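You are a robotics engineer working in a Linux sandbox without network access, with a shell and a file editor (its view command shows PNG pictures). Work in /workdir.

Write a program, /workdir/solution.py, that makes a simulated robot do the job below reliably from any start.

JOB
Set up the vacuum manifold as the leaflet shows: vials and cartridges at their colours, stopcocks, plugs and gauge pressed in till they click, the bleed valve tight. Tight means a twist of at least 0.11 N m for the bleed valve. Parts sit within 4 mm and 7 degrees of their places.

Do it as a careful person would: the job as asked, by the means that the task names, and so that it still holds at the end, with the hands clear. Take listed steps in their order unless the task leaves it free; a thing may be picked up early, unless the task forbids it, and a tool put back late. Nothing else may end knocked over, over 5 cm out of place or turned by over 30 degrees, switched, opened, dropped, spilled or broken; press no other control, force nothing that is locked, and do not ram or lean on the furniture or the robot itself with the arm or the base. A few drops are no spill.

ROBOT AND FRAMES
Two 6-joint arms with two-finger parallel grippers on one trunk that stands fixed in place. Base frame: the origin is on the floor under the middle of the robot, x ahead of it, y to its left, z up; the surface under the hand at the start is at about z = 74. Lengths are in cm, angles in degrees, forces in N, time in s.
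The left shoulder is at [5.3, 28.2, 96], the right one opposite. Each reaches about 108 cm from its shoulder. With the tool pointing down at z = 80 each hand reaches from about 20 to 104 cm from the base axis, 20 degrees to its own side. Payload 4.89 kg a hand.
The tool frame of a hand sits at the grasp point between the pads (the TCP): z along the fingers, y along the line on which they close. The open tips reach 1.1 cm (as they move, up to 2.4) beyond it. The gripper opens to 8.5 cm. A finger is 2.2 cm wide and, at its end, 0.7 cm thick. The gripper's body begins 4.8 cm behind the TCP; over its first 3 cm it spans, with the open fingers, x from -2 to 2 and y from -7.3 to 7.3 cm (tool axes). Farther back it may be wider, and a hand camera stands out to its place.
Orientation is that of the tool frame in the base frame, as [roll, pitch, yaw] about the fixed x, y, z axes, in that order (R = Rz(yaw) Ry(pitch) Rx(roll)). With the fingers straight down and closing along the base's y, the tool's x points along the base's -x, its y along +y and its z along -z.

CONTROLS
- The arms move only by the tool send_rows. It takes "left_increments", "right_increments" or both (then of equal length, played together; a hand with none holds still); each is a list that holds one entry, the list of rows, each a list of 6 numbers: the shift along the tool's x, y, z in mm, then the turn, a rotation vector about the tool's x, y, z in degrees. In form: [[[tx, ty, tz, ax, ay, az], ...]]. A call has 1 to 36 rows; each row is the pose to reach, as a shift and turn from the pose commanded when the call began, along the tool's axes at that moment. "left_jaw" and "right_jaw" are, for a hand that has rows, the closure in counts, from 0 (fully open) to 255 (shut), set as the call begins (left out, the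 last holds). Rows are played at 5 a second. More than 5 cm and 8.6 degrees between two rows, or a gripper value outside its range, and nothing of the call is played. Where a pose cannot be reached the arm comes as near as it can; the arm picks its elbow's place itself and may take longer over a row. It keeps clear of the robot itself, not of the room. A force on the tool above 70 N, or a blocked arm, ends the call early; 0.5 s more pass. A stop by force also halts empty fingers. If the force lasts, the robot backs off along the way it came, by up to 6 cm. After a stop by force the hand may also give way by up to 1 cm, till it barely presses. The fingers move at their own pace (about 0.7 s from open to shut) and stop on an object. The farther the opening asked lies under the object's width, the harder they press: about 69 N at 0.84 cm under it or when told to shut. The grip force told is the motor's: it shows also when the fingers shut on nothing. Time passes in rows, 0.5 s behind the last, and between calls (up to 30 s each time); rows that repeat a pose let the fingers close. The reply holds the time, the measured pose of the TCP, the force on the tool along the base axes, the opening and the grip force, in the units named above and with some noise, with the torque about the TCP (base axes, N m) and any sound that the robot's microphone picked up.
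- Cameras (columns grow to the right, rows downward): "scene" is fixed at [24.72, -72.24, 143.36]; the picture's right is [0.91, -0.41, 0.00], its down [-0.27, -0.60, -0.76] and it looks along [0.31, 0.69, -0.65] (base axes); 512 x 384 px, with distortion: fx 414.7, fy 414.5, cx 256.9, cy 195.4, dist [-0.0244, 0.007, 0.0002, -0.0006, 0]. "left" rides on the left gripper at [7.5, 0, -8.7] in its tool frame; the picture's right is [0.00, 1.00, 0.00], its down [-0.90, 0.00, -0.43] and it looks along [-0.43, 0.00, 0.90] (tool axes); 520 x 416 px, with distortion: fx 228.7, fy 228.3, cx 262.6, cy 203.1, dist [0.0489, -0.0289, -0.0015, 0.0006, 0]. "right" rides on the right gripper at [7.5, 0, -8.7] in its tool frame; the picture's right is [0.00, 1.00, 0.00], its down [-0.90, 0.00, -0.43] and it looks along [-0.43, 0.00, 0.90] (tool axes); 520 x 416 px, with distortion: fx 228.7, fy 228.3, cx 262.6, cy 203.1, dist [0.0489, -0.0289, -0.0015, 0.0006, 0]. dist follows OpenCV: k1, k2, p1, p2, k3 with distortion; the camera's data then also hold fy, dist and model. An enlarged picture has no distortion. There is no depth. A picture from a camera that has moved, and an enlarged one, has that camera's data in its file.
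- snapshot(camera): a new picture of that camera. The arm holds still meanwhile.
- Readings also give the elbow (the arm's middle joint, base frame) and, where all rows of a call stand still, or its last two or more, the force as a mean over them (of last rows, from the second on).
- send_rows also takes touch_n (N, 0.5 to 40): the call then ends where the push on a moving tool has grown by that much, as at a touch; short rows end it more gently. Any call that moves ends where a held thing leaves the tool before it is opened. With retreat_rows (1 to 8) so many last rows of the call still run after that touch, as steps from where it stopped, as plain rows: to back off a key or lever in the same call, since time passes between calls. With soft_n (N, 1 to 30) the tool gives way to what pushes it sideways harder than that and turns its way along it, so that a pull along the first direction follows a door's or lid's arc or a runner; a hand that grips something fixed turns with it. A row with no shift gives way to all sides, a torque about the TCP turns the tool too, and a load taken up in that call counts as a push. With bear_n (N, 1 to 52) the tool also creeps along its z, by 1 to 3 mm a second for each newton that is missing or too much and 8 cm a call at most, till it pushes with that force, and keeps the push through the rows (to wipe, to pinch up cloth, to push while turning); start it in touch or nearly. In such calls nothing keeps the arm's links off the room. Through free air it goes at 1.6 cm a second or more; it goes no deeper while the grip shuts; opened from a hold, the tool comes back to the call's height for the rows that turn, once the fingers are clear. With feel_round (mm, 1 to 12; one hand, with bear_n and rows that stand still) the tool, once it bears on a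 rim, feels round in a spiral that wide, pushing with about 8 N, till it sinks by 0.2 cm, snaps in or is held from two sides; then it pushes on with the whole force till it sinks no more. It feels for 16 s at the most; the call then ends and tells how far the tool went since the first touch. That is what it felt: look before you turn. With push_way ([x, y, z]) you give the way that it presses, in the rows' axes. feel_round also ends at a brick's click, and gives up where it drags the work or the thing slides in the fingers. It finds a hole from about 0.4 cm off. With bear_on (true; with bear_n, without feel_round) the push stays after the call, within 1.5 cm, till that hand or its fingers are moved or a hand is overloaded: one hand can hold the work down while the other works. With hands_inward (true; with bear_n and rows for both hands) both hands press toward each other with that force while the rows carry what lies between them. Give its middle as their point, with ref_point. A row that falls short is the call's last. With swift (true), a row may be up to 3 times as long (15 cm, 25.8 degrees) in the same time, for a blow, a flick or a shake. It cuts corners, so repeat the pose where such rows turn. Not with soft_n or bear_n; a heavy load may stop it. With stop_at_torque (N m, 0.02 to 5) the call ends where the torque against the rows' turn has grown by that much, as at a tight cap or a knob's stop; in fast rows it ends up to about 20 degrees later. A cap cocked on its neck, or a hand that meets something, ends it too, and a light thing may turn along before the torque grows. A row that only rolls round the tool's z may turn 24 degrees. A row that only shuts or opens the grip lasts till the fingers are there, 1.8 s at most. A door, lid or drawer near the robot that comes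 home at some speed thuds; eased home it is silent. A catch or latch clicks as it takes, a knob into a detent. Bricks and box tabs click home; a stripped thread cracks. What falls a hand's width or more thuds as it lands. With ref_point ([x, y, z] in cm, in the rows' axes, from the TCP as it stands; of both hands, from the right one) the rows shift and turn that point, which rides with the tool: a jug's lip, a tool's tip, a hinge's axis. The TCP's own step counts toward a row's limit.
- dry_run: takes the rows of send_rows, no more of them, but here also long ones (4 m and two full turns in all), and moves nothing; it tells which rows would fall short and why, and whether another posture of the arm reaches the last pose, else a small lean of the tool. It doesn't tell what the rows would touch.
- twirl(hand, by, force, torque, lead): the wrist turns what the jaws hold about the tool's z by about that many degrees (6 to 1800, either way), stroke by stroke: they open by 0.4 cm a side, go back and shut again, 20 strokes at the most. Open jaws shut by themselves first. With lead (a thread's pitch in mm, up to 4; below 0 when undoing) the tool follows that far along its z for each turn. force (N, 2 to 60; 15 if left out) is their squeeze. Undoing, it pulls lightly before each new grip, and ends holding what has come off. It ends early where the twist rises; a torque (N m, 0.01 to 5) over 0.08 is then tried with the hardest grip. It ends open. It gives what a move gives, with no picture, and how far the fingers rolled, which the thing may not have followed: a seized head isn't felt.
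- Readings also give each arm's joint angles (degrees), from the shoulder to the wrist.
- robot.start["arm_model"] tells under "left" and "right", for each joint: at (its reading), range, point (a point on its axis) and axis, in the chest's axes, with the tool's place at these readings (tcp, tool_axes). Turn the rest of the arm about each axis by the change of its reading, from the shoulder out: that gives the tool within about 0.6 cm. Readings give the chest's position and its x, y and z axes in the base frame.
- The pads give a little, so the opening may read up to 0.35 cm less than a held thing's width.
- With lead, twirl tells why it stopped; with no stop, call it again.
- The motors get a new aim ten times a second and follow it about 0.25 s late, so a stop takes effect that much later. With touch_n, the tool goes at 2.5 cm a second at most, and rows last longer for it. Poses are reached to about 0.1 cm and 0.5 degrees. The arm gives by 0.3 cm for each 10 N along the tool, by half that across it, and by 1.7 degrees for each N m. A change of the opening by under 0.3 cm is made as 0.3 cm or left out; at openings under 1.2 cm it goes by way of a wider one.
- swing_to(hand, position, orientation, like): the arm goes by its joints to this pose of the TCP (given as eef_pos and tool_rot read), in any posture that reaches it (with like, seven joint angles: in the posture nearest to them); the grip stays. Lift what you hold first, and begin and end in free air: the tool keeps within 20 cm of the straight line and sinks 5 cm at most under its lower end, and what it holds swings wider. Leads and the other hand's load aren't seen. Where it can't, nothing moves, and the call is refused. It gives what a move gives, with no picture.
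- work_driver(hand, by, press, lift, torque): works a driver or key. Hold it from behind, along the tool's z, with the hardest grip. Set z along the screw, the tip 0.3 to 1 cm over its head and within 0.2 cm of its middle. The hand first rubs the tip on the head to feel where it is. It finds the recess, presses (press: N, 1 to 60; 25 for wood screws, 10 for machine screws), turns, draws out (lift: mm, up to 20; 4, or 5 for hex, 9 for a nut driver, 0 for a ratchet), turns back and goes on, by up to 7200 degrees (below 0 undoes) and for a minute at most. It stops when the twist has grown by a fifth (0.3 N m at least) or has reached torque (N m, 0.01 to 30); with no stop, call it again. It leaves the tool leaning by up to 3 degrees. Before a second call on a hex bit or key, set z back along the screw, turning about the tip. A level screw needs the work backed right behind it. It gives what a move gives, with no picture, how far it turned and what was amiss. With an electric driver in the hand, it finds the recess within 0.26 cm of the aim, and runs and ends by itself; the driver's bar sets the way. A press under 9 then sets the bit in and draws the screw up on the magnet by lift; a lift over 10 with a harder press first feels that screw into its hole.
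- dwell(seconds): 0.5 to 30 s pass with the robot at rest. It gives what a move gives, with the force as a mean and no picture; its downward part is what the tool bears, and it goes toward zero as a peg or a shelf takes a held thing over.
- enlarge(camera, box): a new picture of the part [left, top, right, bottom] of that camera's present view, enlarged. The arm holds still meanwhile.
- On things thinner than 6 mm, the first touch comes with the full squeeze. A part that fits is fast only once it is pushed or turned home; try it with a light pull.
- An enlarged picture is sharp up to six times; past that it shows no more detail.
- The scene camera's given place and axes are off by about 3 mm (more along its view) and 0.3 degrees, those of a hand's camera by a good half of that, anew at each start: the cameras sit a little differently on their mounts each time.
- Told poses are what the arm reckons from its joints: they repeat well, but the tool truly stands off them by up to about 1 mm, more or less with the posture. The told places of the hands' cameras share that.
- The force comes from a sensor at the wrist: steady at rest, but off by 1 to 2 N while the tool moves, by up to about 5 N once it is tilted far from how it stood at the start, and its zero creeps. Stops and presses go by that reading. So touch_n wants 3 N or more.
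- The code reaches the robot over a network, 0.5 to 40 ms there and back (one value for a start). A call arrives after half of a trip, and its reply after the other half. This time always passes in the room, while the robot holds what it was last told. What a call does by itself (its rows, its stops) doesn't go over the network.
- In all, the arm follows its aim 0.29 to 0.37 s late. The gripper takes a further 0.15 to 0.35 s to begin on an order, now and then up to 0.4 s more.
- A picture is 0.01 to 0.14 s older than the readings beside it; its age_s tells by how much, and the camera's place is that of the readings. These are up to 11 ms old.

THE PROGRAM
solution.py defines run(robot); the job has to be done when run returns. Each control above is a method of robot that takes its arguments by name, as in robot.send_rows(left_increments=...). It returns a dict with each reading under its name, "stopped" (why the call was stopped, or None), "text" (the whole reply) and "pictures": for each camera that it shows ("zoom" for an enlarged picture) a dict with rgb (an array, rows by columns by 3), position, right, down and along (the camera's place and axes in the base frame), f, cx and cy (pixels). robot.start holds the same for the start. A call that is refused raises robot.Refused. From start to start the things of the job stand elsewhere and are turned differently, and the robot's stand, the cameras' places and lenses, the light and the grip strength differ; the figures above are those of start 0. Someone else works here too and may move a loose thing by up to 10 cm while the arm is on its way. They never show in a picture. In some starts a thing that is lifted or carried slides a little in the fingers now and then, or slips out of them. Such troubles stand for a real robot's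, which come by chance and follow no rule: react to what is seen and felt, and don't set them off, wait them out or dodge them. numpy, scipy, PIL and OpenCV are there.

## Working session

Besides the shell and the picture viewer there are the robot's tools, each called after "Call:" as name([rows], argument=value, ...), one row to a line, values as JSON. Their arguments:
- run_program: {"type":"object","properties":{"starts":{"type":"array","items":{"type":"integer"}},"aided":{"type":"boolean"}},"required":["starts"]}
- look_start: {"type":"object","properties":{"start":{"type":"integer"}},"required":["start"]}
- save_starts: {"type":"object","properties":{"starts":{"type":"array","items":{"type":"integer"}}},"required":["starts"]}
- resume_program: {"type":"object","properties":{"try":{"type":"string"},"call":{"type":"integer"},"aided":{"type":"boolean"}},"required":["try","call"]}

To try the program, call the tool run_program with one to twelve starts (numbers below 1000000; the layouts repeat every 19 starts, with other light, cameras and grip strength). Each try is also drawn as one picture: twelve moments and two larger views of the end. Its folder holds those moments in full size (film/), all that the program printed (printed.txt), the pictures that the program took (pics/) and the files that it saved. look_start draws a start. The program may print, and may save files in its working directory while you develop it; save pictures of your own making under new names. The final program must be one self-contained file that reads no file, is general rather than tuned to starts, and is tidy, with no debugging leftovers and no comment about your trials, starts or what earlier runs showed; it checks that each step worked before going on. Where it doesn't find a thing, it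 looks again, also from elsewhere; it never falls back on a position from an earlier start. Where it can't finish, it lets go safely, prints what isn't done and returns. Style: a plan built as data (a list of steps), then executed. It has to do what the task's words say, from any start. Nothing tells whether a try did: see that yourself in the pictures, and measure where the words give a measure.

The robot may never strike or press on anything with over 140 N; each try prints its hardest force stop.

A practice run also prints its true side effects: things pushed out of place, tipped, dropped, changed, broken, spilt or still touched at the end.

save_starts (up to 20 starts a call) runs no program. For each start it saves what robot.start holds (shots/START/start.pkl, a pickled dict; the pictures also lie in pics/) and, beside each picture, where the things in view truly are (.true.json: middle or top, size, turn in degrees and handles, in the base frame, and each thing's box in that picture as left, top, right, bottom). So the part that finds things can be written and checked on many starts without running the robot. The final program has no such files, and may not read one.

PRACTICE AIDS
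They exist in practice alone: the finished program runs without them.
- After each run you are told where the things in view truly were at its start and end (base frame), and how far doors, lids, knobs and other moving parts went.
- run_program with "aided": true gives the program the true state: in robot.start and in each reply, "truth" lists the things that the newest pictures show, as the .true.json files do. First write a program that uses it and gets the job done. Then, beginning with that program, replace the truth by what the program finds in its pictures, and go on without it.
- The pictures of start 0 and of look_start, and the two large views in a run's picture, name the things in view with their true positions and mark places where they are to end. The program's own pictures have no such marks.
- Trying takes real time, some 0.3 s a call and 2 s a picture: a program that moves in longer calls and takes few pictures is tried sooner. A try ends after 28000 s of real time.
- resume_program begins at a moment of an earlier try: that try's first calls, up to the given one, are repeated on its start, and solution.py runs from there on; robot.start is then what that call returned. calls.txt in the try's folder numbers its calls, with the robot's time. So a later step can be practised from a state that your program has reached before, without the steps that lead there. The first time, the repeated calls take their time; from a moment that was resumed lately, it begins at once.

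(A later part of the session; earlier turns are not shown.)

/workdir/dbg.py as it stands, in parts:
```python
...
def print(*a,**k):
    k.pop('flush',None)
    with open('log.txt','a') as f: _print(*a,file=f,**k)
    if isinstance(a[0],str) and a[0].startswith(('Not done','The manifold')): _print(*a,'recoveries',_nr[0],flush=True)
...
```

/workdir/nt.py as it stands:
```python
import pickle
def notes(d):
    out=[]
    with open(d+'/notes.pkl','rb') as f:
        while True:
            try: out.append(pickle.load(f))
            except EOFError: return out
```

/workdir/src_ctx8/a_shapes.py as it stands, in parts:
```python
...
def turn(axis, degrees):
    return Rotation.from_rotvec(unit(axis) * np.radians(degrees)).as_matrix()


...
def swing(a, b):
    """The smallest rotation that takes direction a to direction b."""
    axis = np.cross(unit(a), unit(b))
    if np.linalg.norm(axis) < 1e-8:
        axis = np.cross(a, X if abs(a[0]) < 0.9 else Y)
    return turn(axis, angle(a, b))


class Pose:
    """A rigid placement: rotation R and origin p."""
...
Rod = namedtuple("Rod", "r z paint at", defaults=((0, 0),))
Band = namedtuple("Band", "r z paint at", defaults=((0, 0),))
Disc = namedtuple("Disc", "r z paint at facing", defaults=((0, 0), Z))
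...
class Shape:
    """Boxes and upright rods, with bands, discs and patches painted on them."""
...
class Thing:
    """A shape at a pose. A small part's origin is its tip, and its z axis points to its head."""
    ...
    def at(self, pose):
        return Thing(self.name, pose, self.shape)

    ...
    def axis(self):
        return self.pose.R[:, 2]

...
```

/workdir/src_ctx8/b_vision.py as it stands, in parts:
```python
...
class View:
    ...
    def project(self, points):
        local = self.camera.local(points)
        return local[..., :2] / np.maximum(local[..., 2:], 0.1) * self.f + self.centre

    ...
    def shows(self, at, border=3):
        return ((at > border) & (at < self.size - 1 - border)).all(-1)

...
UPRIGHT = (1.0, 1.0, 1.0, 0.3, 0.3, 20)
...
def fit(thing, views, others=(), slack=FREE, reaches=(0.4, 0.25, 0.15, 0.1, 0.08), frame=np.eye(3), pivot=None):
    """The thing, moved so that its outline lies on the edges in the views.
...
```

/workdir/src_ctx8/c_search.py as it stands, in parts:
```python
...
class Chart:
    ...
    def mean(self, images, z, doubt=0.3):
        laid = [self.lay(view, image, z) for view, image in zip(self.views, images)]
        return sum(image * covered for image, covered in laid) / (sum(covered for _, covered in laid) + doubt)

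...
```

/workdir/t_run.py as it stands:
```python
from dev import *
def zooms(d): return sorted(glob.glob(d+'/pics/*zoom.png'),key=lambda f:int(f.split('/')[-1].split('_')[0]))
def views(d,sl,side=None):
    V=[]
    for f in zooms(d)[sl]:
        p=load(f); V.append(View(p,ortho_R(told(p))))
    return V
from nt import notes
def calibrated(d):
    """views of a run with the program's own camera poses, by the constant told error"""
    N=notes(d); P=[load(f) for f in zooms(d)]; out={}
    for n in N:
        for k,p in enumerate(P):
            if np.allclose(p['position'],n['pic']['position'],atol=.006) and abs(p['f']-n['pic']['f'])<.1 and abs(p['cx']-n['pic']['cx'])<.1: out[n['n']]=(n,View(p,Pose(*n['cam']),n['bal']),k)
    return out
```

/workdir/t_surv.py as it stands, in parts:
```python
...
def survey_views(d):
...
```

```bash
cd /workdir && python3 mont.py v/m.png 4 0.9 runs/025_start107/n086.png runs/025_start107/n087.png runs/025_start107/n089.png runs/025_start107/n092.png runs/025_start107/n093.png runs/025_start106/n023.png runs/025_start111/n009.png runs/025_start107/n071.png; cat src/c_search.py
```

```text
# --------------------------------------------------------------- searching

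class Chart:
    """A grid on a level plane under the views, onto which their pictures are laid."""

    def __init__(self, views, cell):
        corners = []
        for view in views:
            rays = np.c_[(np.array([[0, 0], [0, 1], [1, 0], [1, 1]]) * view.size - view.centre) / view.f, np.ones(4)]
            rays = rays @ view.camera.R.T
            corners.append(view.eye + rays * (view.eye[2] - TABLE) / np.maximum(-rays[:, 2:], 0.5))
        corners = np.vstack(corners)[:, :2]
        self.views, self.cell, self.origin = views, cell, corners.min(0)
        self.size = tuple(int(n) for n in np.ceil(np.ptp(corners, axis=0) / cell))

    def lay(self, view, image, z):
        """The image as it falls on the plane at height z (rows along y), and the part that it covers."""
        plane = np.c_[X * self.cell, Y * self.cell, np.r_[self.origin, z] - view.eye]
        lens = np.array([[view.f, 0, view.centre[0]], [0, view.f, view.centre[1]], [0, 0, 1]])
        warp, flags = lens @ view.camera.R.T @ plane, cv2.INTER_LINEAR | cv2.WARP_INVERSE_MAP
        return (cv2.warpPerspective(image, warp, self.size, flags=flags, borderMode=cv2.BORDER_REPLICATE),
                cv2.warpPerspective(np.ones(image.shape[:2], np.float32), warp, self.size, flags=flags))

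    def mean(self, images, z, doubt=0.3):
        laid = [self.lay(view, image, z) for view, image in zip(self.views, images)]
        return sum(image * covered for image, covered in laid) / (sum(covered for _, covered in laid) + doubt)

    def grain(self, z):
        """The direction of edges on the plane, as the cosine and sine of twice their normal's angle."""
        total, count = 0, 0.3
        for view in self.views:
            smooth = cv2.GaussianBlur(np.log(view.image + 0.05), (0, 0), 0.8)
            image, covered = self.lay(view, smooth, z)
            gx, gy = (cv2.Sobel(image, cv2.CV_32F, *order) / 4 for order in ((1, 0), (0, 1)))
            xx, yy, xy = (gx * gx).mean(2), (gy * gy).mean(2), (gx * gy).mean(2)
            total, count = total + np.stack([xx - yy, 2 * xy]) * covered / (xx + yy + 0.08 ** 2), count + covered
        return total / count

    def peaks(self, scores, apart, floor, most):
        """The best local maxima of a map or a stack of maps: their indices, and their places on the plane."""
        size = int(apart / self.cell) * 2 + 1
        found = np.argwhere((scores == ndimage.maximum_filter(scores, size)) & (scores > floor))
        found = found[np.argsort(-scores[tuple(found.T)])][:most]
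        return [(tuple(index), self.origin + index[:-3:-1] * self.cell) for index in found]


def rectangles(chart, face, most):
    """Poses at which a shape's level face, a rectangle, fits the edges in the chart."""
    (x0, x1), (y0, y1) = face.x, face.y
    half = np.array([x1 - x0, y1 - y0]) / 2
    grain = chart.grain(TABLE + face.z)
    radius = int(np.linalg.norm(half) / chart.cell) + 3
    cells = np.stack(np.meshgrid(*[np.arange(-radius, radius + 1) * chart.cell] * 2), 2)
    yaws = np.arange(-90, 90, 3)
    scores = []
    for yaw in yaws:
        off = np.abs(cells @ turn(Z, yaw)[:2, :2]) - half
        sides = np.exp(-(off / 0.25) ** 2) * (off[..., ::-1] < 0) / np.sqrt(half[::-1])
        template = np.float32((sides[..., 0] - sides[..., 1]) / sides.sum())
        aligned = np.float32(grain[0] * np.cos(np.radians(2 * yaw)) + grain[1] * np.sin(np.radians(2 * yaw)))
        scores.append(cv2.filter2D(aligned, -1, template, borderType=cv2.BORDER_CONSTANT))
    scores = np.array(scores)
    best, yaw_at = scores.max(0), yaws[scores.argmax(0)]
    if face.paint in HUES:
        paint = chart.mean([view.map(face.paint) for view in chart.views], TABLE + face.z)
        best = best * cv2.GaussianBlur(paint, (0, 0), half.min() / chart.cell)
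    middle = np.array([x0 + x1, y0 + y1, 0]) / 2
    poses = []
    for index, place in chart.peaks(best, 1.0, 0.02, most):
        for flip in (0, 180) if abs(middle[1]) > 1 else (0,):
            R = turn(Z, yaw_at[index] + flip)
            poses.append(Pose(R, np.r_[place, TABLE] - R @ middle))
    return poses


def overlap(a, b):
    """Whether two things would have to reach into each other."""
    if np.linalg.norm(a.middle - b.middle) > a.shape.reach + b.shape.reach:
        return False
    small, large = sorted((a, b), key=lambda thing: thing.shape.reach)
    return large.distance(small.pose(small.shape.core)).min() < 0.02


def choose(candidates, wanted, others, least, weight=0.6):
    """The best candidates that leave each other room, as many of each name as wanted."""
    chosen = []
    for thing in sorted(candidates, key=lambda c: -c.match * c.score):
        if (thing.match > least and thing.score > weight * min(thing.shape.reach, 5)
                and sum(c.name == thing.name for c in chosen) < wanted[thing.name]
                and not any(overlap(thing, other) for other in [*chosen, *others])):
            chosen.append(thing)
    return chosen


def find_large(names, views, others=()):
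    """Finds those of the named things that stand level on the table."""
    chart = Chart(views, 0.2)
    candidates = []
    for name in names:
        for pose in rectangles(chart, SHAPES[name].face, 4):
            thing = Thing(name, pose)
            if not any(overlap(thing, other) for other in others):
                candidates.append(fit(thing, views, others, LEVEL))
    return choose(candidates, dict.fromkeys(names, 1), others, 0.35)


def find_leaflet(tank, views):
    """The leaflet leans back behind the tank; it is found by its foot."""
    chart = Chart(views, 0.2)
    behind = lambda place: tank.pose.local(place)[0] > 12
    candidates = []
    for pose in rectangles(chart, SHAPES["leaflet"].face, 12):
        if behind(pose.p) and angle(pose.R[:, 0], tank.pose.R[:, 0]) < 45:
            thing = Thing("leaflet", pose @ Pose(turn(Y, LEAFLET_LEAN)))
            shifts = grid((1.0, 0.25), (4.0, 0.25), (0, 1)) @ pose.R.T
            thing = thing.at(thing.pose.moved(shifts[slide(thing, views, shifts, gap=0.3).argmax()]))
            candidates.append(fit(thing, views, (), (1, 1, 0.2, 0.3, 0.3, 5), (0.8, 0.5, 0.3, 0.2, 0.1), frame=pose.R))
    return choose(candidates, {"leaflet": 1}, (), 0.3)


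MARKS = {"stopcock": ((0.9, 0, 3.0), 0.4), "plug": ((0, 0, 2.2), 0.4), "valve": ((0, 0, 2.4), 0.4),
         "gauge": ((0, 0, 3.5), 1.4), "vial": ((0, 0, 5.5), 0.6), "cartridge": ((0, 0, 4.9), 0.6),
         "lid": ((0, 0, 3.2), 0.4), "carrier": ((0, 0, 6.6), 0.8)}
LARGE = ("lid", "carrier")


def paint_of(name):
    return {"stopcock": "orange", "valve": "red", "plug": "dark", "gauge": "detail", "lid": "blue", "carrier": "blue"}.get(name, name.split()[0])


def spots(view, paint, known):
    """The places in a view that stand out by a paint, or by edges that no known thing has: strength and direction."""
    cm = view.scale(np.r_[view.eye[:2], TABLE])
    light = view.map("light")
    if paint == "detail":
        covered = np.zeros(light.shape, np.uint8)
        for thing in known:
            cv2.fillConvexPoly(covered, cv2.convexHull(np.int32(view.project(thing.pose(thing.shape.hull)))), 1)
        gx, gy = (cv2.Sobel(light, cv2.CV_32F, *order) / 4 for order in ((1, 0), (0, 1)))
        weight = (1 - cv2.dilate(covered, np.ones((int(0.8 * cm) | 1,) * 2))) / (gx * gx + gy * gy + 0.2 ** 2)
        xx, yy, xy = (cv2.GaussianBlur(np.float32(a * b * weight), (0, 0), 1.4 * cm, borderType=cv2.BORDER_CONSTANT)
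                      for a, b in ((gx, gx), (gy, gy), (gx, gy)))
        image = 4 * (xx + yy - np.hypot(xx - yy, 2 * xy))
    elif paint == "dark":
        bar = np.ones((1, int(3.8 * cm) | 1), np.uint8)
        around = np.minimum(*(cv2.morphologyEx(light, cv2.MORPH_CLOSE, kernel) for kernel in (bar, bar.T)))
        image = ramp(np.minimum(around, np.percentile(light, 60)) - light, 0.6, 2.0) * (1 - view.map("colour"))
        image = cv2.GaussianBlur(np.float32(image), (0, 0), 0.5 * cm) ** 2
    else:
        image = cv2.GaussianBlur(view.map(paint), (0, 0), 0.4 * cm)
    peaks = np.argwhere((image == ndimage.maximum_filter(image, int(1.5 * cm) | 1)) & (image > 0.1))
    return [(image[row, column], view.camera.R @ unit(np.r_[([column, row] - view.centre) / view.f, 1]))
            for row, column in peaks if view.shows(np.array([column, row]), 0.5 * cm)]


def attitudes(kind, tilts):
    """Rotations in which a part may rest, with its axis tilted so far from the vertical."""
    if kind in LARGE:
        return [turn(Z, yaw) @ turn(X, dip) @ turn(Y, tilt) for yaw in range(0, 360, 6) for dip in (-10, 0, 10) for tilt in tilts]
    result = []
    for tilt in tilts:
        upright = tilt in (0, 180)
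        rolls = (0,) if kind != "stopcock" else range(0, 360, 30) if upright else (-70, 70, 180)
        result += [turn(Z, yaw) @ turn(Y, tilt) @ turn(Z, roll)
                   for yaw in ((0,) if upright else range(0, 360, 15)) for roll in rolls]
    return result


def can_rest(thing, others):
    """Whether a thing is neither afloat nor sunk into the table or the others; an upright one may stand in a port."""
    doubt, height = max(0.4, 0.08 * thing.shape.reach), thing.bottom - TABLE
    gap = min((other.distance(thing.pose(thing.shape.hull)).min() for other in others), default=np.inf)
    return height > -doubt and min(height - 0.4, gap) < doubt and (gap > -doubt or thing.axis[2] > 0.9)


def best_of(name, poses, shifts, views, others):
    """The part, fitted from those of the poses that suit the views best."""
    thing = Thing(name, poses[0])
    views = sorted((v for v in views if v.shows(v.project(thing.middle), 10)),
                   key=lambda v: np.linalg.norm(v.eye - thing.middle))[:5]
    others = [o for o in others if o.distance(thing.middle[None])[0] < 8 + thing.shape.reach]
    gap, most, reaches = (0.4, 12, (1.0, 0.7, 0.5)) if name in LARGE else (0.14, 3, ())
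    ranked = []
    for pose in poses:
        scores = slide(thing.at(pose), views, shifts, others, gap)
        ranked.append((scores.max(), pose.moved(shifts[scores.argmax()])))
    ranked.sort(key=lambda pair: -pair[0])
    fitted = [fit(thing.at(pose), views, others, UPRIGHT if abs(pose.R[2, 2]) > 0.99 and name not in LARGE else FREE,
                  (*reaches, 0.3, 0.2, 0.12, 0.08)) for _, pose in ranked[:most]]
    return [t for t in fitted if can_rest(t, others)]


def on_ray(name, eye, ray, floor, stances, views, others):
    """Candidates for a part over the floor whose marked piece lies on the ray from eye."""
    kind = name.split()[-1]
    mark, wide = MARKS[kind]
    poses = []
    for tilts, lift in stances:
        for R in attitudes(kind, tilts):
            height = floor + lift + (R @ mark)[2] - (SHAPES[name].hull @ R[2]).min()
            poses.append(Pose(R, eye + ray * (height - eye[2]) / ray[2] - R @ mark))
    shifts = grid((wide, 0.2), (wide, 0.2), (0.5, 0.5)) @ np.array([X, Y, ray / ray[2]])
    return best_of(name, poses, shifts, views, others)


def floor_on(eye, ray, things):
    """The height at which a ray ends on the lid or on the table; None if one of the things is in the way."""
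    floor = TABLE
    for lid in things:
        top = lid.pose(Z * LID_TOP)[2]
        if lid.name == "lid" and lid.distance((eye + ray * (top - eye[2]) / ray[2])[None])[0] < 0.2:
            floor = top
    end = (eye + ray * (floor + 0.4 - eye[2]) / ray[2])[None]
    return None if any(thing.hides(end, eye, 0.3)[0] for thing in things) else floor


def standing(name, foot, rise, views, others):
    """Candidates for a part that stands in a hole, with its tip at the foot or up to so much above it."""
    poses = [Pose(R, foot + Z * rise / 2) for R in attitudes(name.split()[-1], (0,))]
    return best_of(name, poses, grid((0.15, 0.15), (0.15, 0.15), (rise / 2, 0.2)), views, others)


def rack_of(name):
    return name.split()[-1].replace("valve", "gauge") + " rack"


def rack_floor(name):
    """How high above the table the tip of a part is that stands in its rack."""
    return {"valve": 1.0, "gauge": 0.8, "vial": 0.5}.get(name.split()[-1], 0.75)


def find_tucked(name, views, others):
    """Finds a part that lies along a rack, half under its top, where its marked piece may be hidden."""
    candidates, shifts = [], grid((0.2, 0.2), (2.2, 0.2), (0, 1))
    turns = [turn(Y, 19) @ turn(X, tilt) for tilt in (90, -90)]
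    for rack, side, y in itertools.product([o for o in others if o.kind == "rack"], (0, 180), (-6, -2, 2, 6)):
        if abs(y) < rack.shape.high[1] - 1:
            poses = [rack.pose @ Pose(turn(Z, side)) @ Pose(R, (x, y, 1.05) - R @ (Z * SHAPES[name].middle))
                     for R in turns for x in (-1.9, -2.3, -2.7)]
            candidates += best_of(name, poses, shifts @ rack.pose.R.T, views, others)
    return choose(candidates, {name: 1}, others, 0.62, 2.0)


def crossings(views, paint, wide, others):
    """Points off the known things in which several views show a paint, the best borne out first."""
    rays = [[(strength, ray) for strength, ray in spots(view, paint, ())] for view in views]
    heights, found = np.arange(TABLE + 0.3, TABLE + 22, 0.15), []
    for view, own in zip(views, rays):
        for _, ray in own:
            line = view.eye + np.outer((heights - view.eye[2]) / ray[2], ray)
            votes = sum(np.max([min(strength, 0.5) * np.exp(-(np.linalg.norm(np.cross(line - other.eye, way), axis=1) / wide) ** 2)
                                for strength, way in theirs], axis=0) for other, theirs in zip(views, rays) if theirs)
            found.append((votes.max(), line[votes.argmax()]))
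    points = []
    for votes, point in sorted(found, key=lambda pair: -pair[0]):
        if (votes > 0.6 and all(np.linalg.norm(point - other) > 2 for other in points)
                and all(thing.distance(point[None])[0] > 0.15 for thing in others)):
            points.append(point)
    return points


def find_fallen(name, views, others):
    """Finds a part that has come to rest in any attitude, on the table or on top of something."""
    kind, candidates = name.split()[-1], []
    mark, wide = MARKS[kind]
    tilts = range(0, 140, 15) if name in LARGE else (0, 15, 30, 55, 72, 90, 108, 125, 155, 180)
    for point in crossings(views, paint_of(name), wide, others)[:4]:
        poses = [Pose(R, point - R @ mark) for R in attitudes(kind, tilts)]
        poses = [pose for pose in poses if pose(SHAPES[name].hull)[:, 2].min() > TABLE - 1.5]
        if poses:
            candidates += best_of(name, poses, grid((wide, wide / 3), (wide, wide / 3), (0.4, 0.4)), views, others)
        if choose(candidates, {name: 1}, others, 0.62, 2.0):
            break
    return candidates


USUAL = (((0, 90, 180), 0.4),)
UNUSUAL = (((30, 55, 72, 108, 125, 155), 0.4), ((0, 72, 90, 108), 1.8), ((90,), 3.2))


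def find_small(wanted, views, others, holes=()):
    """Finds small parts: in their racks, in the other holes given, or however they rest; wanted says how many of each."""
    holes = [*holes, *[(name, rack.pose([*hole.at, 0.45]), 0.4) for name in wanted for rack in others
                       if rack.name == rack_of(name) for hole in rack.shape.holes]]
    candidates = [thing for name, foot, rise in holes if name in wanted for thing in standing(name, foot, rise, views, others)]
    found = choose(candidates, wanted, others, 0.4, 1.0)

    def missing():
        return {name: count - sum(t.name == name for t in found) for name, count in wanted.items()}

    def promise(strength, eye, ray):
        place = eye + ray * (TABLE + 2 - eye[2]) / ray[2]
        return strength / (8 + max(min(other.distance(place[None])[0] for other in others), 2))

    solid = [o for o in others if o.kind != "rack"]
    for paint in dict.fromkeys(paint_of(name) for name in wanted):
        rays = sorted(((strength, view.eye, ray) for view in views for strength, ray in spots(view, paint, [*others, *found])),
                      key=lambda spot: -promise(*spot))
        for stances, patience in ((USUAL, 12), (UNUSUAL, 4)):
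            for _, eye, ray in rays:
                names = [name for name, count in missing().items() if count and paint_of(name) == paint]
                if names and patience and (floor := floor_on(eye, ray, solid + found)):
                    new = [t for name in names for t in on_ray(name, eye, ray, floor, stances, views, [*others, *found])]
                    sure = choose(new, missing(), [*others, *found], 0.62, 2.0)[:1]
                    found, candidates, patience = found + sure, candidates + new, patience - (not sure)
    if missing().get("stopcock"):
        found += find_tucked("stopcock", views, [*others, *found])
    for name in [name for name, count in missing().items() if count]:
        candidates += find_fallen(name, views, [*others, *found])
    return found + choose(candidates, missing(), [*others, *found], 0.42)
```

View /workdir/v/m.png

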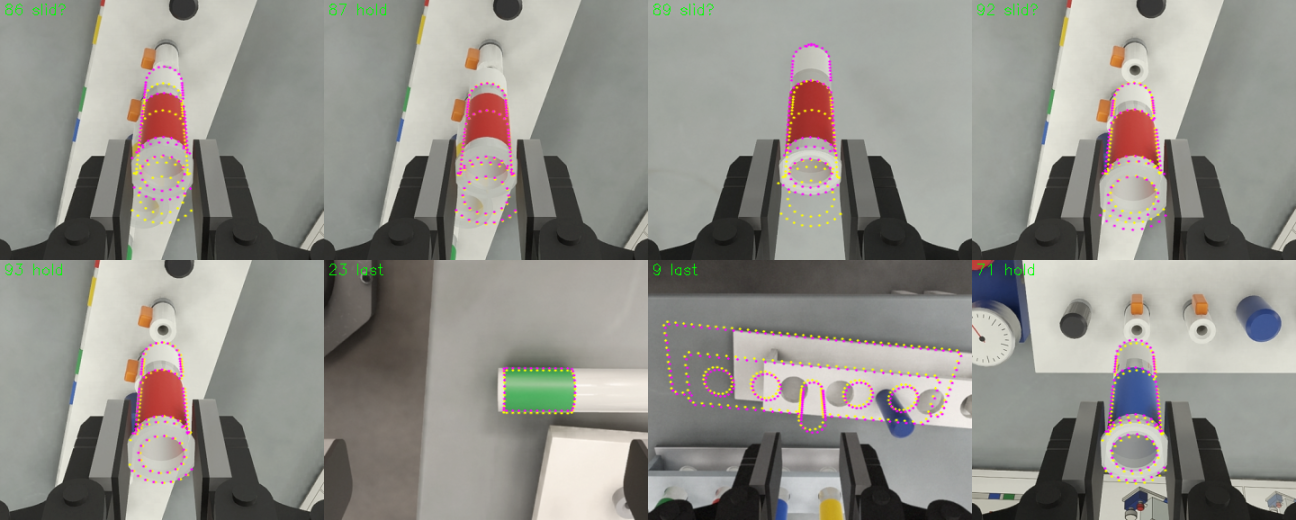

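```bash
cd /workdir && ls *.py *.sh; grep -l notes.pkl *.py; cat t_surv.py; cat t_a25.py | head -40; cat ed.py; nproc; free -g | head -2
```

```text
dbg.py
dev.py
dv.py
e.py
ed.py
exp.py
explib.py
mk.sh
mkfinal.py
mont.py
nt.py
ortho.py
pics.py
rep.sh
solution.py
t_a17.py
t_a25.py
t_a25b.py
t_big.py
t_big2.py
t_body.py
t_body2.py
t_cal.py
t_cal2.py
t_dim.py
t_dim2.py
t_dis.py
t_dis2.py
t_dis3.py
t_dis4.py
t_fail.py
t_fall.py
t_fing.py
t_fp.py
t_fuzz.py
t_fuzzc.py
t_g.py
t_g6.py
t_g7.py
t_h1.py
t_leaf.py
t_mount.py
t_plan.py
t_prof.py
t_rim.py
t_run.py
t_small.py
t_surv.py
t_tank.py
t_vial.py
t_w2.py
t_why.py
t_x.py
tr.py
tri.py
tune.py
x1.py
x2.py
x3.py
xlib.py
dbg.py
nt.py
solution.py
t_a17.py
from t_fall import *
import pickle
class R: start=pickle.load(open('shots/0/start.pkl','rb'))
def survey_views(d):
    C=calibrated(d); F=zooms(d); P=[load(f) for f in F[:32]]; fixes={}
    side=lambda f:'left' if load(f)['position'][1]>0 else 'right'
    for n,(note,view,k) in C.items():
        if note['tag']=='last' and abs(view.eye[1])>12: fixes.setdefault(side(F[k]),(ortho_R(told(load(F[k]))).inverse()@view.camera,note['bal']))
    V=[]
    for f,p in zip(F,P):
        if abs(p['position'][2]-113.2)<.6 and p['f']<500 and side(f) in fixes:
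            fix,bal=fixes[side(f)]; cam=ortho_R(told(p))@fix; V.append(View(p,cam,bal,[Thing('hand',cam@MOUNT.inverse(),hand_shape(8.5))]))
    return V
if __name__=='__main__':
  for d in sys.argv[1:]:
    V=survey_views(d); b=Bench(R); t0=time.time()
    b.fixed+=find_large(['tank'],V); b.fixed+=find_leaflet(b.fixed[0],V); b.search(V,LARGE); b.fixed+=find_large(RACKS,V,b.things()); b.search(V,PARTS)
    print(d,len(V),'%.0fs'%(time.time()-t0),'missing',b.missing(),[(t.name,t.middle.round(1).tolist(),round(angle(t.axis,Z)),round(t.match,2)) for t in b.loose if t.match<.6 or t.kind=='vial' and t.axis[2]<.9],flush=True)
from t_why import *
from nt import notes
import pickle
def bench_run(d,k=-1,start=0):
    n=notes(d)[k]; A=[Thing(a,Pose(r,p)) for a,r,p in n['things']]
    b=Bench(R); b.loose=[t for t in A if t.name in PARTS]; b.fixed=[t for t in A if t.name not in PARTS]
    b.area=cv2.convexHull(np.float32(np.vstack([t.pose(t.shape.hull)[:,:2] for t in A]))); return b
if __name__=='__main__':
    b=bench_run('runs/017_start25'); part=[t for t in b.loose if t.name=='gauge'][0]
    print(part.pose.p,part.pose(part.shape.hull)[:,2].min())
    arm=b.arms['right']; things=b.things(part)
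    G=list(grasps(part,SLANTS)); print(len(G))
    o=feasible(arm,part,G,things); print(len(o),[(round(angle(g.pose.R[:,2],-Z)),round(g.cost,1)) for g in o][::5])
    print(clear_spots(b,arm,part))
    step=build_plan(dict(zip(COLOURS[::-1],SLOTS)))[1]
    for spot in clear_spots(b,arm,part):
        for yaw in (135,180,90,-135,45,-90,0,-45):
            goals=lying_goals(part,spot,yaw*arm.sign); laid=part.at(goals[0].pose)
            s=straight_move(b,arm,laid,step,things); r=move_to_rack(b,arm,laid,things); p=plan_pick(arm,part,o,goals,things)
            print(spot,yaw,s and round(s.cost,1),r and round(r.cost,1),p and round(p.cost,1),flush=True)
def sub(f,a,b):
    f='/workdir/'+(f if '.' in f else __import__('glob').glob('/workdir/src/'+f+'_*.py')[0][9:])
    s=open(f).read(); assert s.count(a)==1,(f,a,s.count(a)); open(f,'w').write(s.replace(a,b))
2
               total        used        free      shared  buff/cache   available
Mem:               3           0           3           0           0           3
```

```bash
cd /workdir && cat nt.py t_fall.py dev.py t_vial.py| cut -c1-260; ls runs | tr '\n' ' '; du -sh runs; df -h /workdir | tail -1
```

```text
import pickle
def notes(d):
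    out=[]
    with open(d+'/notes.pkl','rb') as f:
        while True:
            try: out.append(pickle.load(f))
            except EOFError: return out
from t_run import *
import re
def after(d,n,k0,k1):
    """views k0..k1 after note n, with the calibrated mount of that note's side"""
    C=calibrated(d); note,view,k=C[n]; F=zooms(d)
    fix=ortho_R(told(load(F[k]))).inverse()@view.camera
    V=[]
    for f in F[k+k0:k+k1]:
        cam=ortho_R(told(load(f)))@fix; tool=cam@MOUNT.inverse()
        V.append(View(load(f),cam,note['bal'],[Thing('hand',tool,hand_shape(3.0))]))
    return V,[Thing(a,Pose(r,p)) for a,r,p in note['things']]
if __name__=='__main__':
  ims=[]
  for d,name in (('runs/019_start10','valve'),('runs/019_start15','valve'),('runs/019_start11','carrier'),('runs/019_start16','carrier'),('runs/019_start10','gauge')):
    n=[x['n'] for x in notes(d) if x['tag']=='last' and (x['a'][0]==name or name=='gauge')][0]
    V,T=after(d,n,1,6); T=[t for t in T if t.name!=name]; t0=time.time()
    P=crossings(V,paint_of(name),MARKS[name][1],T); print(d,name,np.array(P).round(1).tolist()[:6])
    c=sorted(find_fallen(name,V,T),key=lambda t:-t.score)
    print('  %.0fs'%(time.time()-t0),[(t.middle.round(1).tolist(),round(angle(t.axis,Z)),round(t.match,2),round(t.score)) for t in c[:3]],flush=True)
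    if c: ims.append(crop(V[0],[c[0]],c[0].middle,c[0].shape.reach+1))
  sheet(ims,5)
import glob, json, sys, time, os
_src=''.join(open(f).read() for f in sorted(glob.glob('/workdir/src/[a-z]_*.py')))
exec(compile(_src,'/workdir/v/all.py','exec')); open('/workdir/v/all.py','w').write(_src)
from dv import load
np.set_printoptions(precision=2,suppress=True,linewidth=200)
def told(d): return Pose(np.c_[d['right'],d['down'],d['along']],d['position'])
def ortho_R(P):
    u,_,v=np.linalg.svd(P.R); return Pose(u@v,P.p)
def overlay(view,things,s=2,others=False,gamma=1.0):
    im=cv2.resize(view.raw[:,:,::-1],None,fx=s,fy=s,interpolation=cv2.INTER_CUBIC); im=(255*(im/255.)**gamma).astype(np.uint8)
    for t in things:
        _,at,n,pa,_=view.outline(t,[o for o in things if o is not t] if others else ())
        for a in at: cv2.circle(im,tuple(np.round(((a+.5)*s-.5)*16).astype(int)),10,(255,0,255),-1,cv2.LINE_AA,4)
    return im
def crop(view,things,centre,half,size=300,gamma=1.0):
    c=view.project(centre); h=half*view.scale(centre); s=size/(2*h)
    M=np.array([[s,0,size/2-s*c[0]],[0,s,size/2-s*c[1]]])
    im=cv2.warpAffine(view.raw[:,:,::-1],M,(size,size),flags=cv2.INTER_CUBIC); im=(255*(im/255.)**gamma).astype(np.uint8)
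    for t in things:
        _,at,n,pa,_=view.outline(t,[o for o in things if o is not t])
        for a in at: cv2.circle(im,tuple(np.round((M@np.r_[a,1])*16).astype(int)),12,(255,0,255),-1,cv2.LINE_AA,4)
    return im
def sheet(ims,cols,out='/workdir/v/a.png'):
    h=max(i.shape[0] for i in ims); w=max(i.shape[1] for i in ims); M=np.zeros((-(-len(ims)//cols)*h,cols*w,3),np.uint8)
    for k,i in enumerate(ims): M[(k//cols)*h:(k//cols)*h+i.shape[0],(k%cols)*w:(k%cols)*w+i.shape[1]]=i
    cv2.imwrite(out,M)
def truth(s):
    T={}
    for c in ['scene','right','left']:
        for t in json.load(open(f'/workdir/shots/{s}/pics/000_{c}.true.json'))['things']: T[(t['name'],tuple(t['centre']))]=t
    return list(T.values())
from t_surv import *
def mk(colour,var,r=0.87, band0=4.38, band1=7.15, top=7.4, bore=0.72):
    P=[Rod(r, (0, top), None), Band(r + 0.01, (band0, band1), colour)]
    P+={'0':[Disc(r + 0.02, top, "light"), Disc(bore, top, "any")],'A':[Disc(r + 0.02, top, "light")],'B':[Disc(r + 0.02, top, "any")]}[var]
    return Shape(P)
res={v:{} for v in '0AB'}
for d in sys.argv[1:]:
    V=survey_views(d); N=notes(d); T=[Thing(a,Pose(r,p)) for a,r,p in N[0]['things']]; big=[t for t in T if t.shape.reach>5]; C=calibrated(d)
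    for var in res:
        for t in T:
            if t.kind=='vial' and t.axis[2]>.9:
                vs=sorted((v for v in V if v.shows(v.project(t.middle),10)),key=lambda v:np.linalg.norm(v.eye-t.middle))[:5]
                f=fit(Thing(t.name,t.pose,mk(t.name.split()[0],var)),vs,big,UPRIGHT); res[var].setdefault('survey',[]).append([f.match,*(f.middle-t.middle)])
        for n,view,k in C.values():
            if n['a'][0].endswith('vial') and n['tag'] in('last','confirm'):
                part=Thing(n['a'][0],Pose(*n['b'][1:]),mk(n['a'][0].split()[0],var))
                f=fit(part,[view],[],(.3,.3,.05,.5,.5,1.5),(.2,.15,.1,.06),swing(Z,view.eye-part.middle)); res[var].setdefault(n['tag'],[]).append([f.match,*(f.middle-part.middle)])
for var,r in res.items():
    for tag,a in r.items(): a=np.array(a); print(var,tag,len(a),'m min/mean',a[:,0].min().round(2),a[:,0].mean().round(2),'shift',a[:,1:].mean(0),a[:,1:].std(0),np.abs(a[:,1:]).max(0))
002_start3 003_start0 004_start0 005_start0 006_start0 006_start1 006_start2 006_start3 006_start4 006_start5 006_start6 006_start7 006_start8 006_start9 007_start10 007_start11 007_start12 007_start13 007_start14 007_start15 007_start16 007_start17 007_start18 008_start0 009_start0 010_start0 011_start0 011_start11 011_start3 011_start8 012_start0 012_start11 012_start12 012_start8 013_start11 014_start0 014_start12 014_start14 014_start3 015_start14 016_start13 016_start2 016_start4 016_start6 017_start1 017_start17 017_start21 017_start25 018_start25 018_start5 018_start7 018_start8 018_start9 019_start10 019_start11 019_start15 019_start16 020_start10 020_start11 020_start15 020_start18 021_start10 021_start18 021_start29 021_start37 021_start7 021_start8 022_start20 022_start48 022_start49 022_start53 022_start54 022_start55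 022_start56 023_start20 023_start53 023_start54 024_start100 024_start101 024_start102 024_start103 024_start104 024_start105 025_start100 025_start106 025_start107 025_start108 025_start109 025_start110 025_start111 025_start112 4.6G	runs
/dev/vda        252G  6.2G   75G   8% /
```

```bash
cd /workdir && cat t_run.py | cut -c1-240; cat > t_vial2.py <<'E'
from t_surv import *
def mk(colour,var,r=0.87, band0=4.38, band1=7.15, top=7.4):
    P=[Band(r + 0.01, (band0, band1), colour),Disc(r + 0.02, top, "any")]
    P+={'0':[Rod(r,(0,top),None)],'A':[Rod(r,(0,top),None),Band(r,(0,band0-.1),'any')],'B':[Rod(r,(band0,top),None),Rod(r,(0,band0),'light')],'C':[Rod(r,(band0,top),None),Rod(r,(0,band0),'any')]}[var]
    return Shape(P)
res={v:{} for v in '0BC'}
for d in sys.argv[1:]:
    V=survey_views(d); N=notes(d); T=[Thing(a,Pose(r,p)) for a,r,p in N[0]['things']]; big=[t for t in T if t.shape.reach>5]; C=calibrated(d)
    for var in res:
        for t in T:
            if t.kind=='vial' and t.axis[2]>.9:
                vs=sorted((v for v in V if v.shows(v.project(t.middle),10)),key=lambda v:np.linalg.norm(v.eye-t.middle))[:5]
                f=fit(Thing(t.name,t.pose,mk(t.name.split()[0],var)),vs,[o for o in T if o is not t],UPRIGHT); res[var].setdefault('survey',[]).append([f.match,*(f.middle-t.middle)])
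        for n,view,k in C.values():
            if n['a'][0].endswith('vial') and n['tag'] in('last','confirm','hold'):
                part=Thing(n['a'][0],Pose(*n['b'][1:]),mk(n['a'][0].split()[0],var)); O=[Thing(a,Pose(r,p)) for a,r,p in n['things'] if a!=part.name]
                f=fit(part,[view],O,(.3,.3,.05,.5,.5,1.5),(.2,.15,.1,.06),swing(Z,view.eye-part.middle)); 
                if part.axis[2]>.7: res[var].setdefault(n['tag'],[]).append([f.match,*(f.middle-part.middle)])
                elif n['tag']=='last':
                    g=fit(part.at(part.pose@Pose(turn(X,180),Z*11.53)),[view],O,(.3,.3,.05,.5,.5,1.5),(.2,.15,.1,.06),swing(Z,view.eye-part.middle))
                    print(d,n['n'],var,'lying %.2f/%.1f flipped %.2f/%.1f'%(f.match,f.score,g.match,g.score))
for var,r in res.items():
    for tag,a in r.items(): a=np.array(a); print(var,tag,len(a),'m min/mean',a[:,0].min().round(2),a[:,0].mean().round(2),'shift',a[:,1:].mean(0),a[:,1:].std(0),np.abs(a[:,1:]).max(0))
E
OMP_NUM_THREADS=1 python3 t_vial2.py runs/025_start{100,106,107,108,109,110,112} runs/023_start{20,53,54} runs/021_start{10,18,7}
```

```text
from dev import *
def zooms(d): return sorted(glob.glob(d+'/pics/*zoom.png'),key=lambda f:int(f.split('/')[-1].split('_')[0]))
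def views(d,sl,side=None):
    V=[]
    for f in zooms(d)[sl]:
        p=load(f); V.append(View(p,ortho_R(told(p))))
    return V
from nt import notes
def calibrated(d):
    """views of a run with the program's own camera poses, by the constant told error"""
    N=notes(d); P=[load(f) for f in zooms(d)]; out={}
    for n in N:
        for k,p in enumerate(P):
            if np.allclose(p['position'],n['pic']['position'],atol=.006) and abs(p['f']-n['pic']['f'])<.1 and abs(p['cx']-n['pic']['cx'])<.1: out[n['n']]=(n,View(p,Pose(*n['cam']),n['bal']),k)
    return out
runs/025_start106 23 0 lying 0.92/5.6 flipped 0.92/5.6
runs/025_start106 24 0 lying 0.93/5.7 flipped 0.93/5.7
runs/025_start106 25 0 lying 0.92/5.6 flipped 0.91/5.6
runs/025_start106 26 0 lying 0.92/5.6 flipped 0.92/5.6
runs/025_start106 27 0 lying 0.91/5.6 flipped 0.91/5.6
runs/025_start106 23 B lying 0.50/4.3 flipped 0.87/8.9
runs/025_start106 24 B lying 0.50/4.3 flipped 0.89/9.2
runs/025_start106 25 B lying 0.49/4.2 flipped 0.84/8.4
runs/025_start106 26 B lying 0.49/4.1 flipped 0.89/9.3
runs/025_start106 27 B lying 0.49/4.0 flipped 0.91/9.4
runs/025_start106 23 C lying 0.51/4.5 flipped 0.88/8.9
runs/025_start106 24 C lying 0.51/4.5 flipped 0.89/9.3
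runs/025_start106 25 C lying 0.49/4.2 flipped 0.84/8.5
runs/025_start106 26 C lying 0.49/4.0 flipped 0.89/9.3
runs/025_start106 27 C lying 0.50/4.2 flipped 0.91/9.5
0 survey 52 m min/mean 0.47 0.61 shift [ 0.   -0.01 -0.02] [0.03 0.03 0.06] [0.05 0.07 0.22]
0 last 38 m min/mean 0.61 0.74 shift [-0.    0.    0.01] [0. 0. 0.] [0.02 0.02 0.01]
0 hold 37 m min/mean 0.6 0.71 shift [-0.    0.    0.01] [0.01 0.01 0.01] [0.02 0.02 0.01]
0 confirm 37 m min/mean 0.45 0.67 shift [-0.    0.01  0.  ] [0.01 0.01 0.  ] [0.02 0.03 0.01]
B survey 52 m min/mean 0.45 0.58 shift [ 0.   -0.01 -0.01] [0.03 0.03 0.06] [0.05 0.07 0.21]
B last 38 m min/mean 0.59 0.71 shift [-0.    0.    0.01] [0.01 0.01 0.  ] [0.02 0.01 0.01]
B hold 37 m min/mean 0.55 0.66 shift [-0.01 -0.    0.01] [0.01 0.01 0.01] [0.03 0.04 0.02]
B confirm 37 m min/mean 0.45 0.65 shift [-0.    0.01  0.  ] [0.01 0.01 0.  ] [0.02 0.03 0.01]
C survey 52 m min/mean 0.48 0.61 shift [ 0.   -0.01 -0.01] [0.03 0.03 0.06] [0.05 0.07 0.21]
C last 38 m min/mean 0.62 0.74 shift [-0.    0.    0.01] [0.01 0.01 0.  ] [0.02 0.01 0.01]
C hold 37 m min/mean 0.59 0.68 shift [-0.01 -0.    0.01] [0.01 0.01 0.01] [0.03 0.04 0.02]
C confirm 37 m min/mean 0.48 0.67 shift [-0.    0.01  0.  ] [0.01 0.01 0.  ] [0.02 0.03 0.01]
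```

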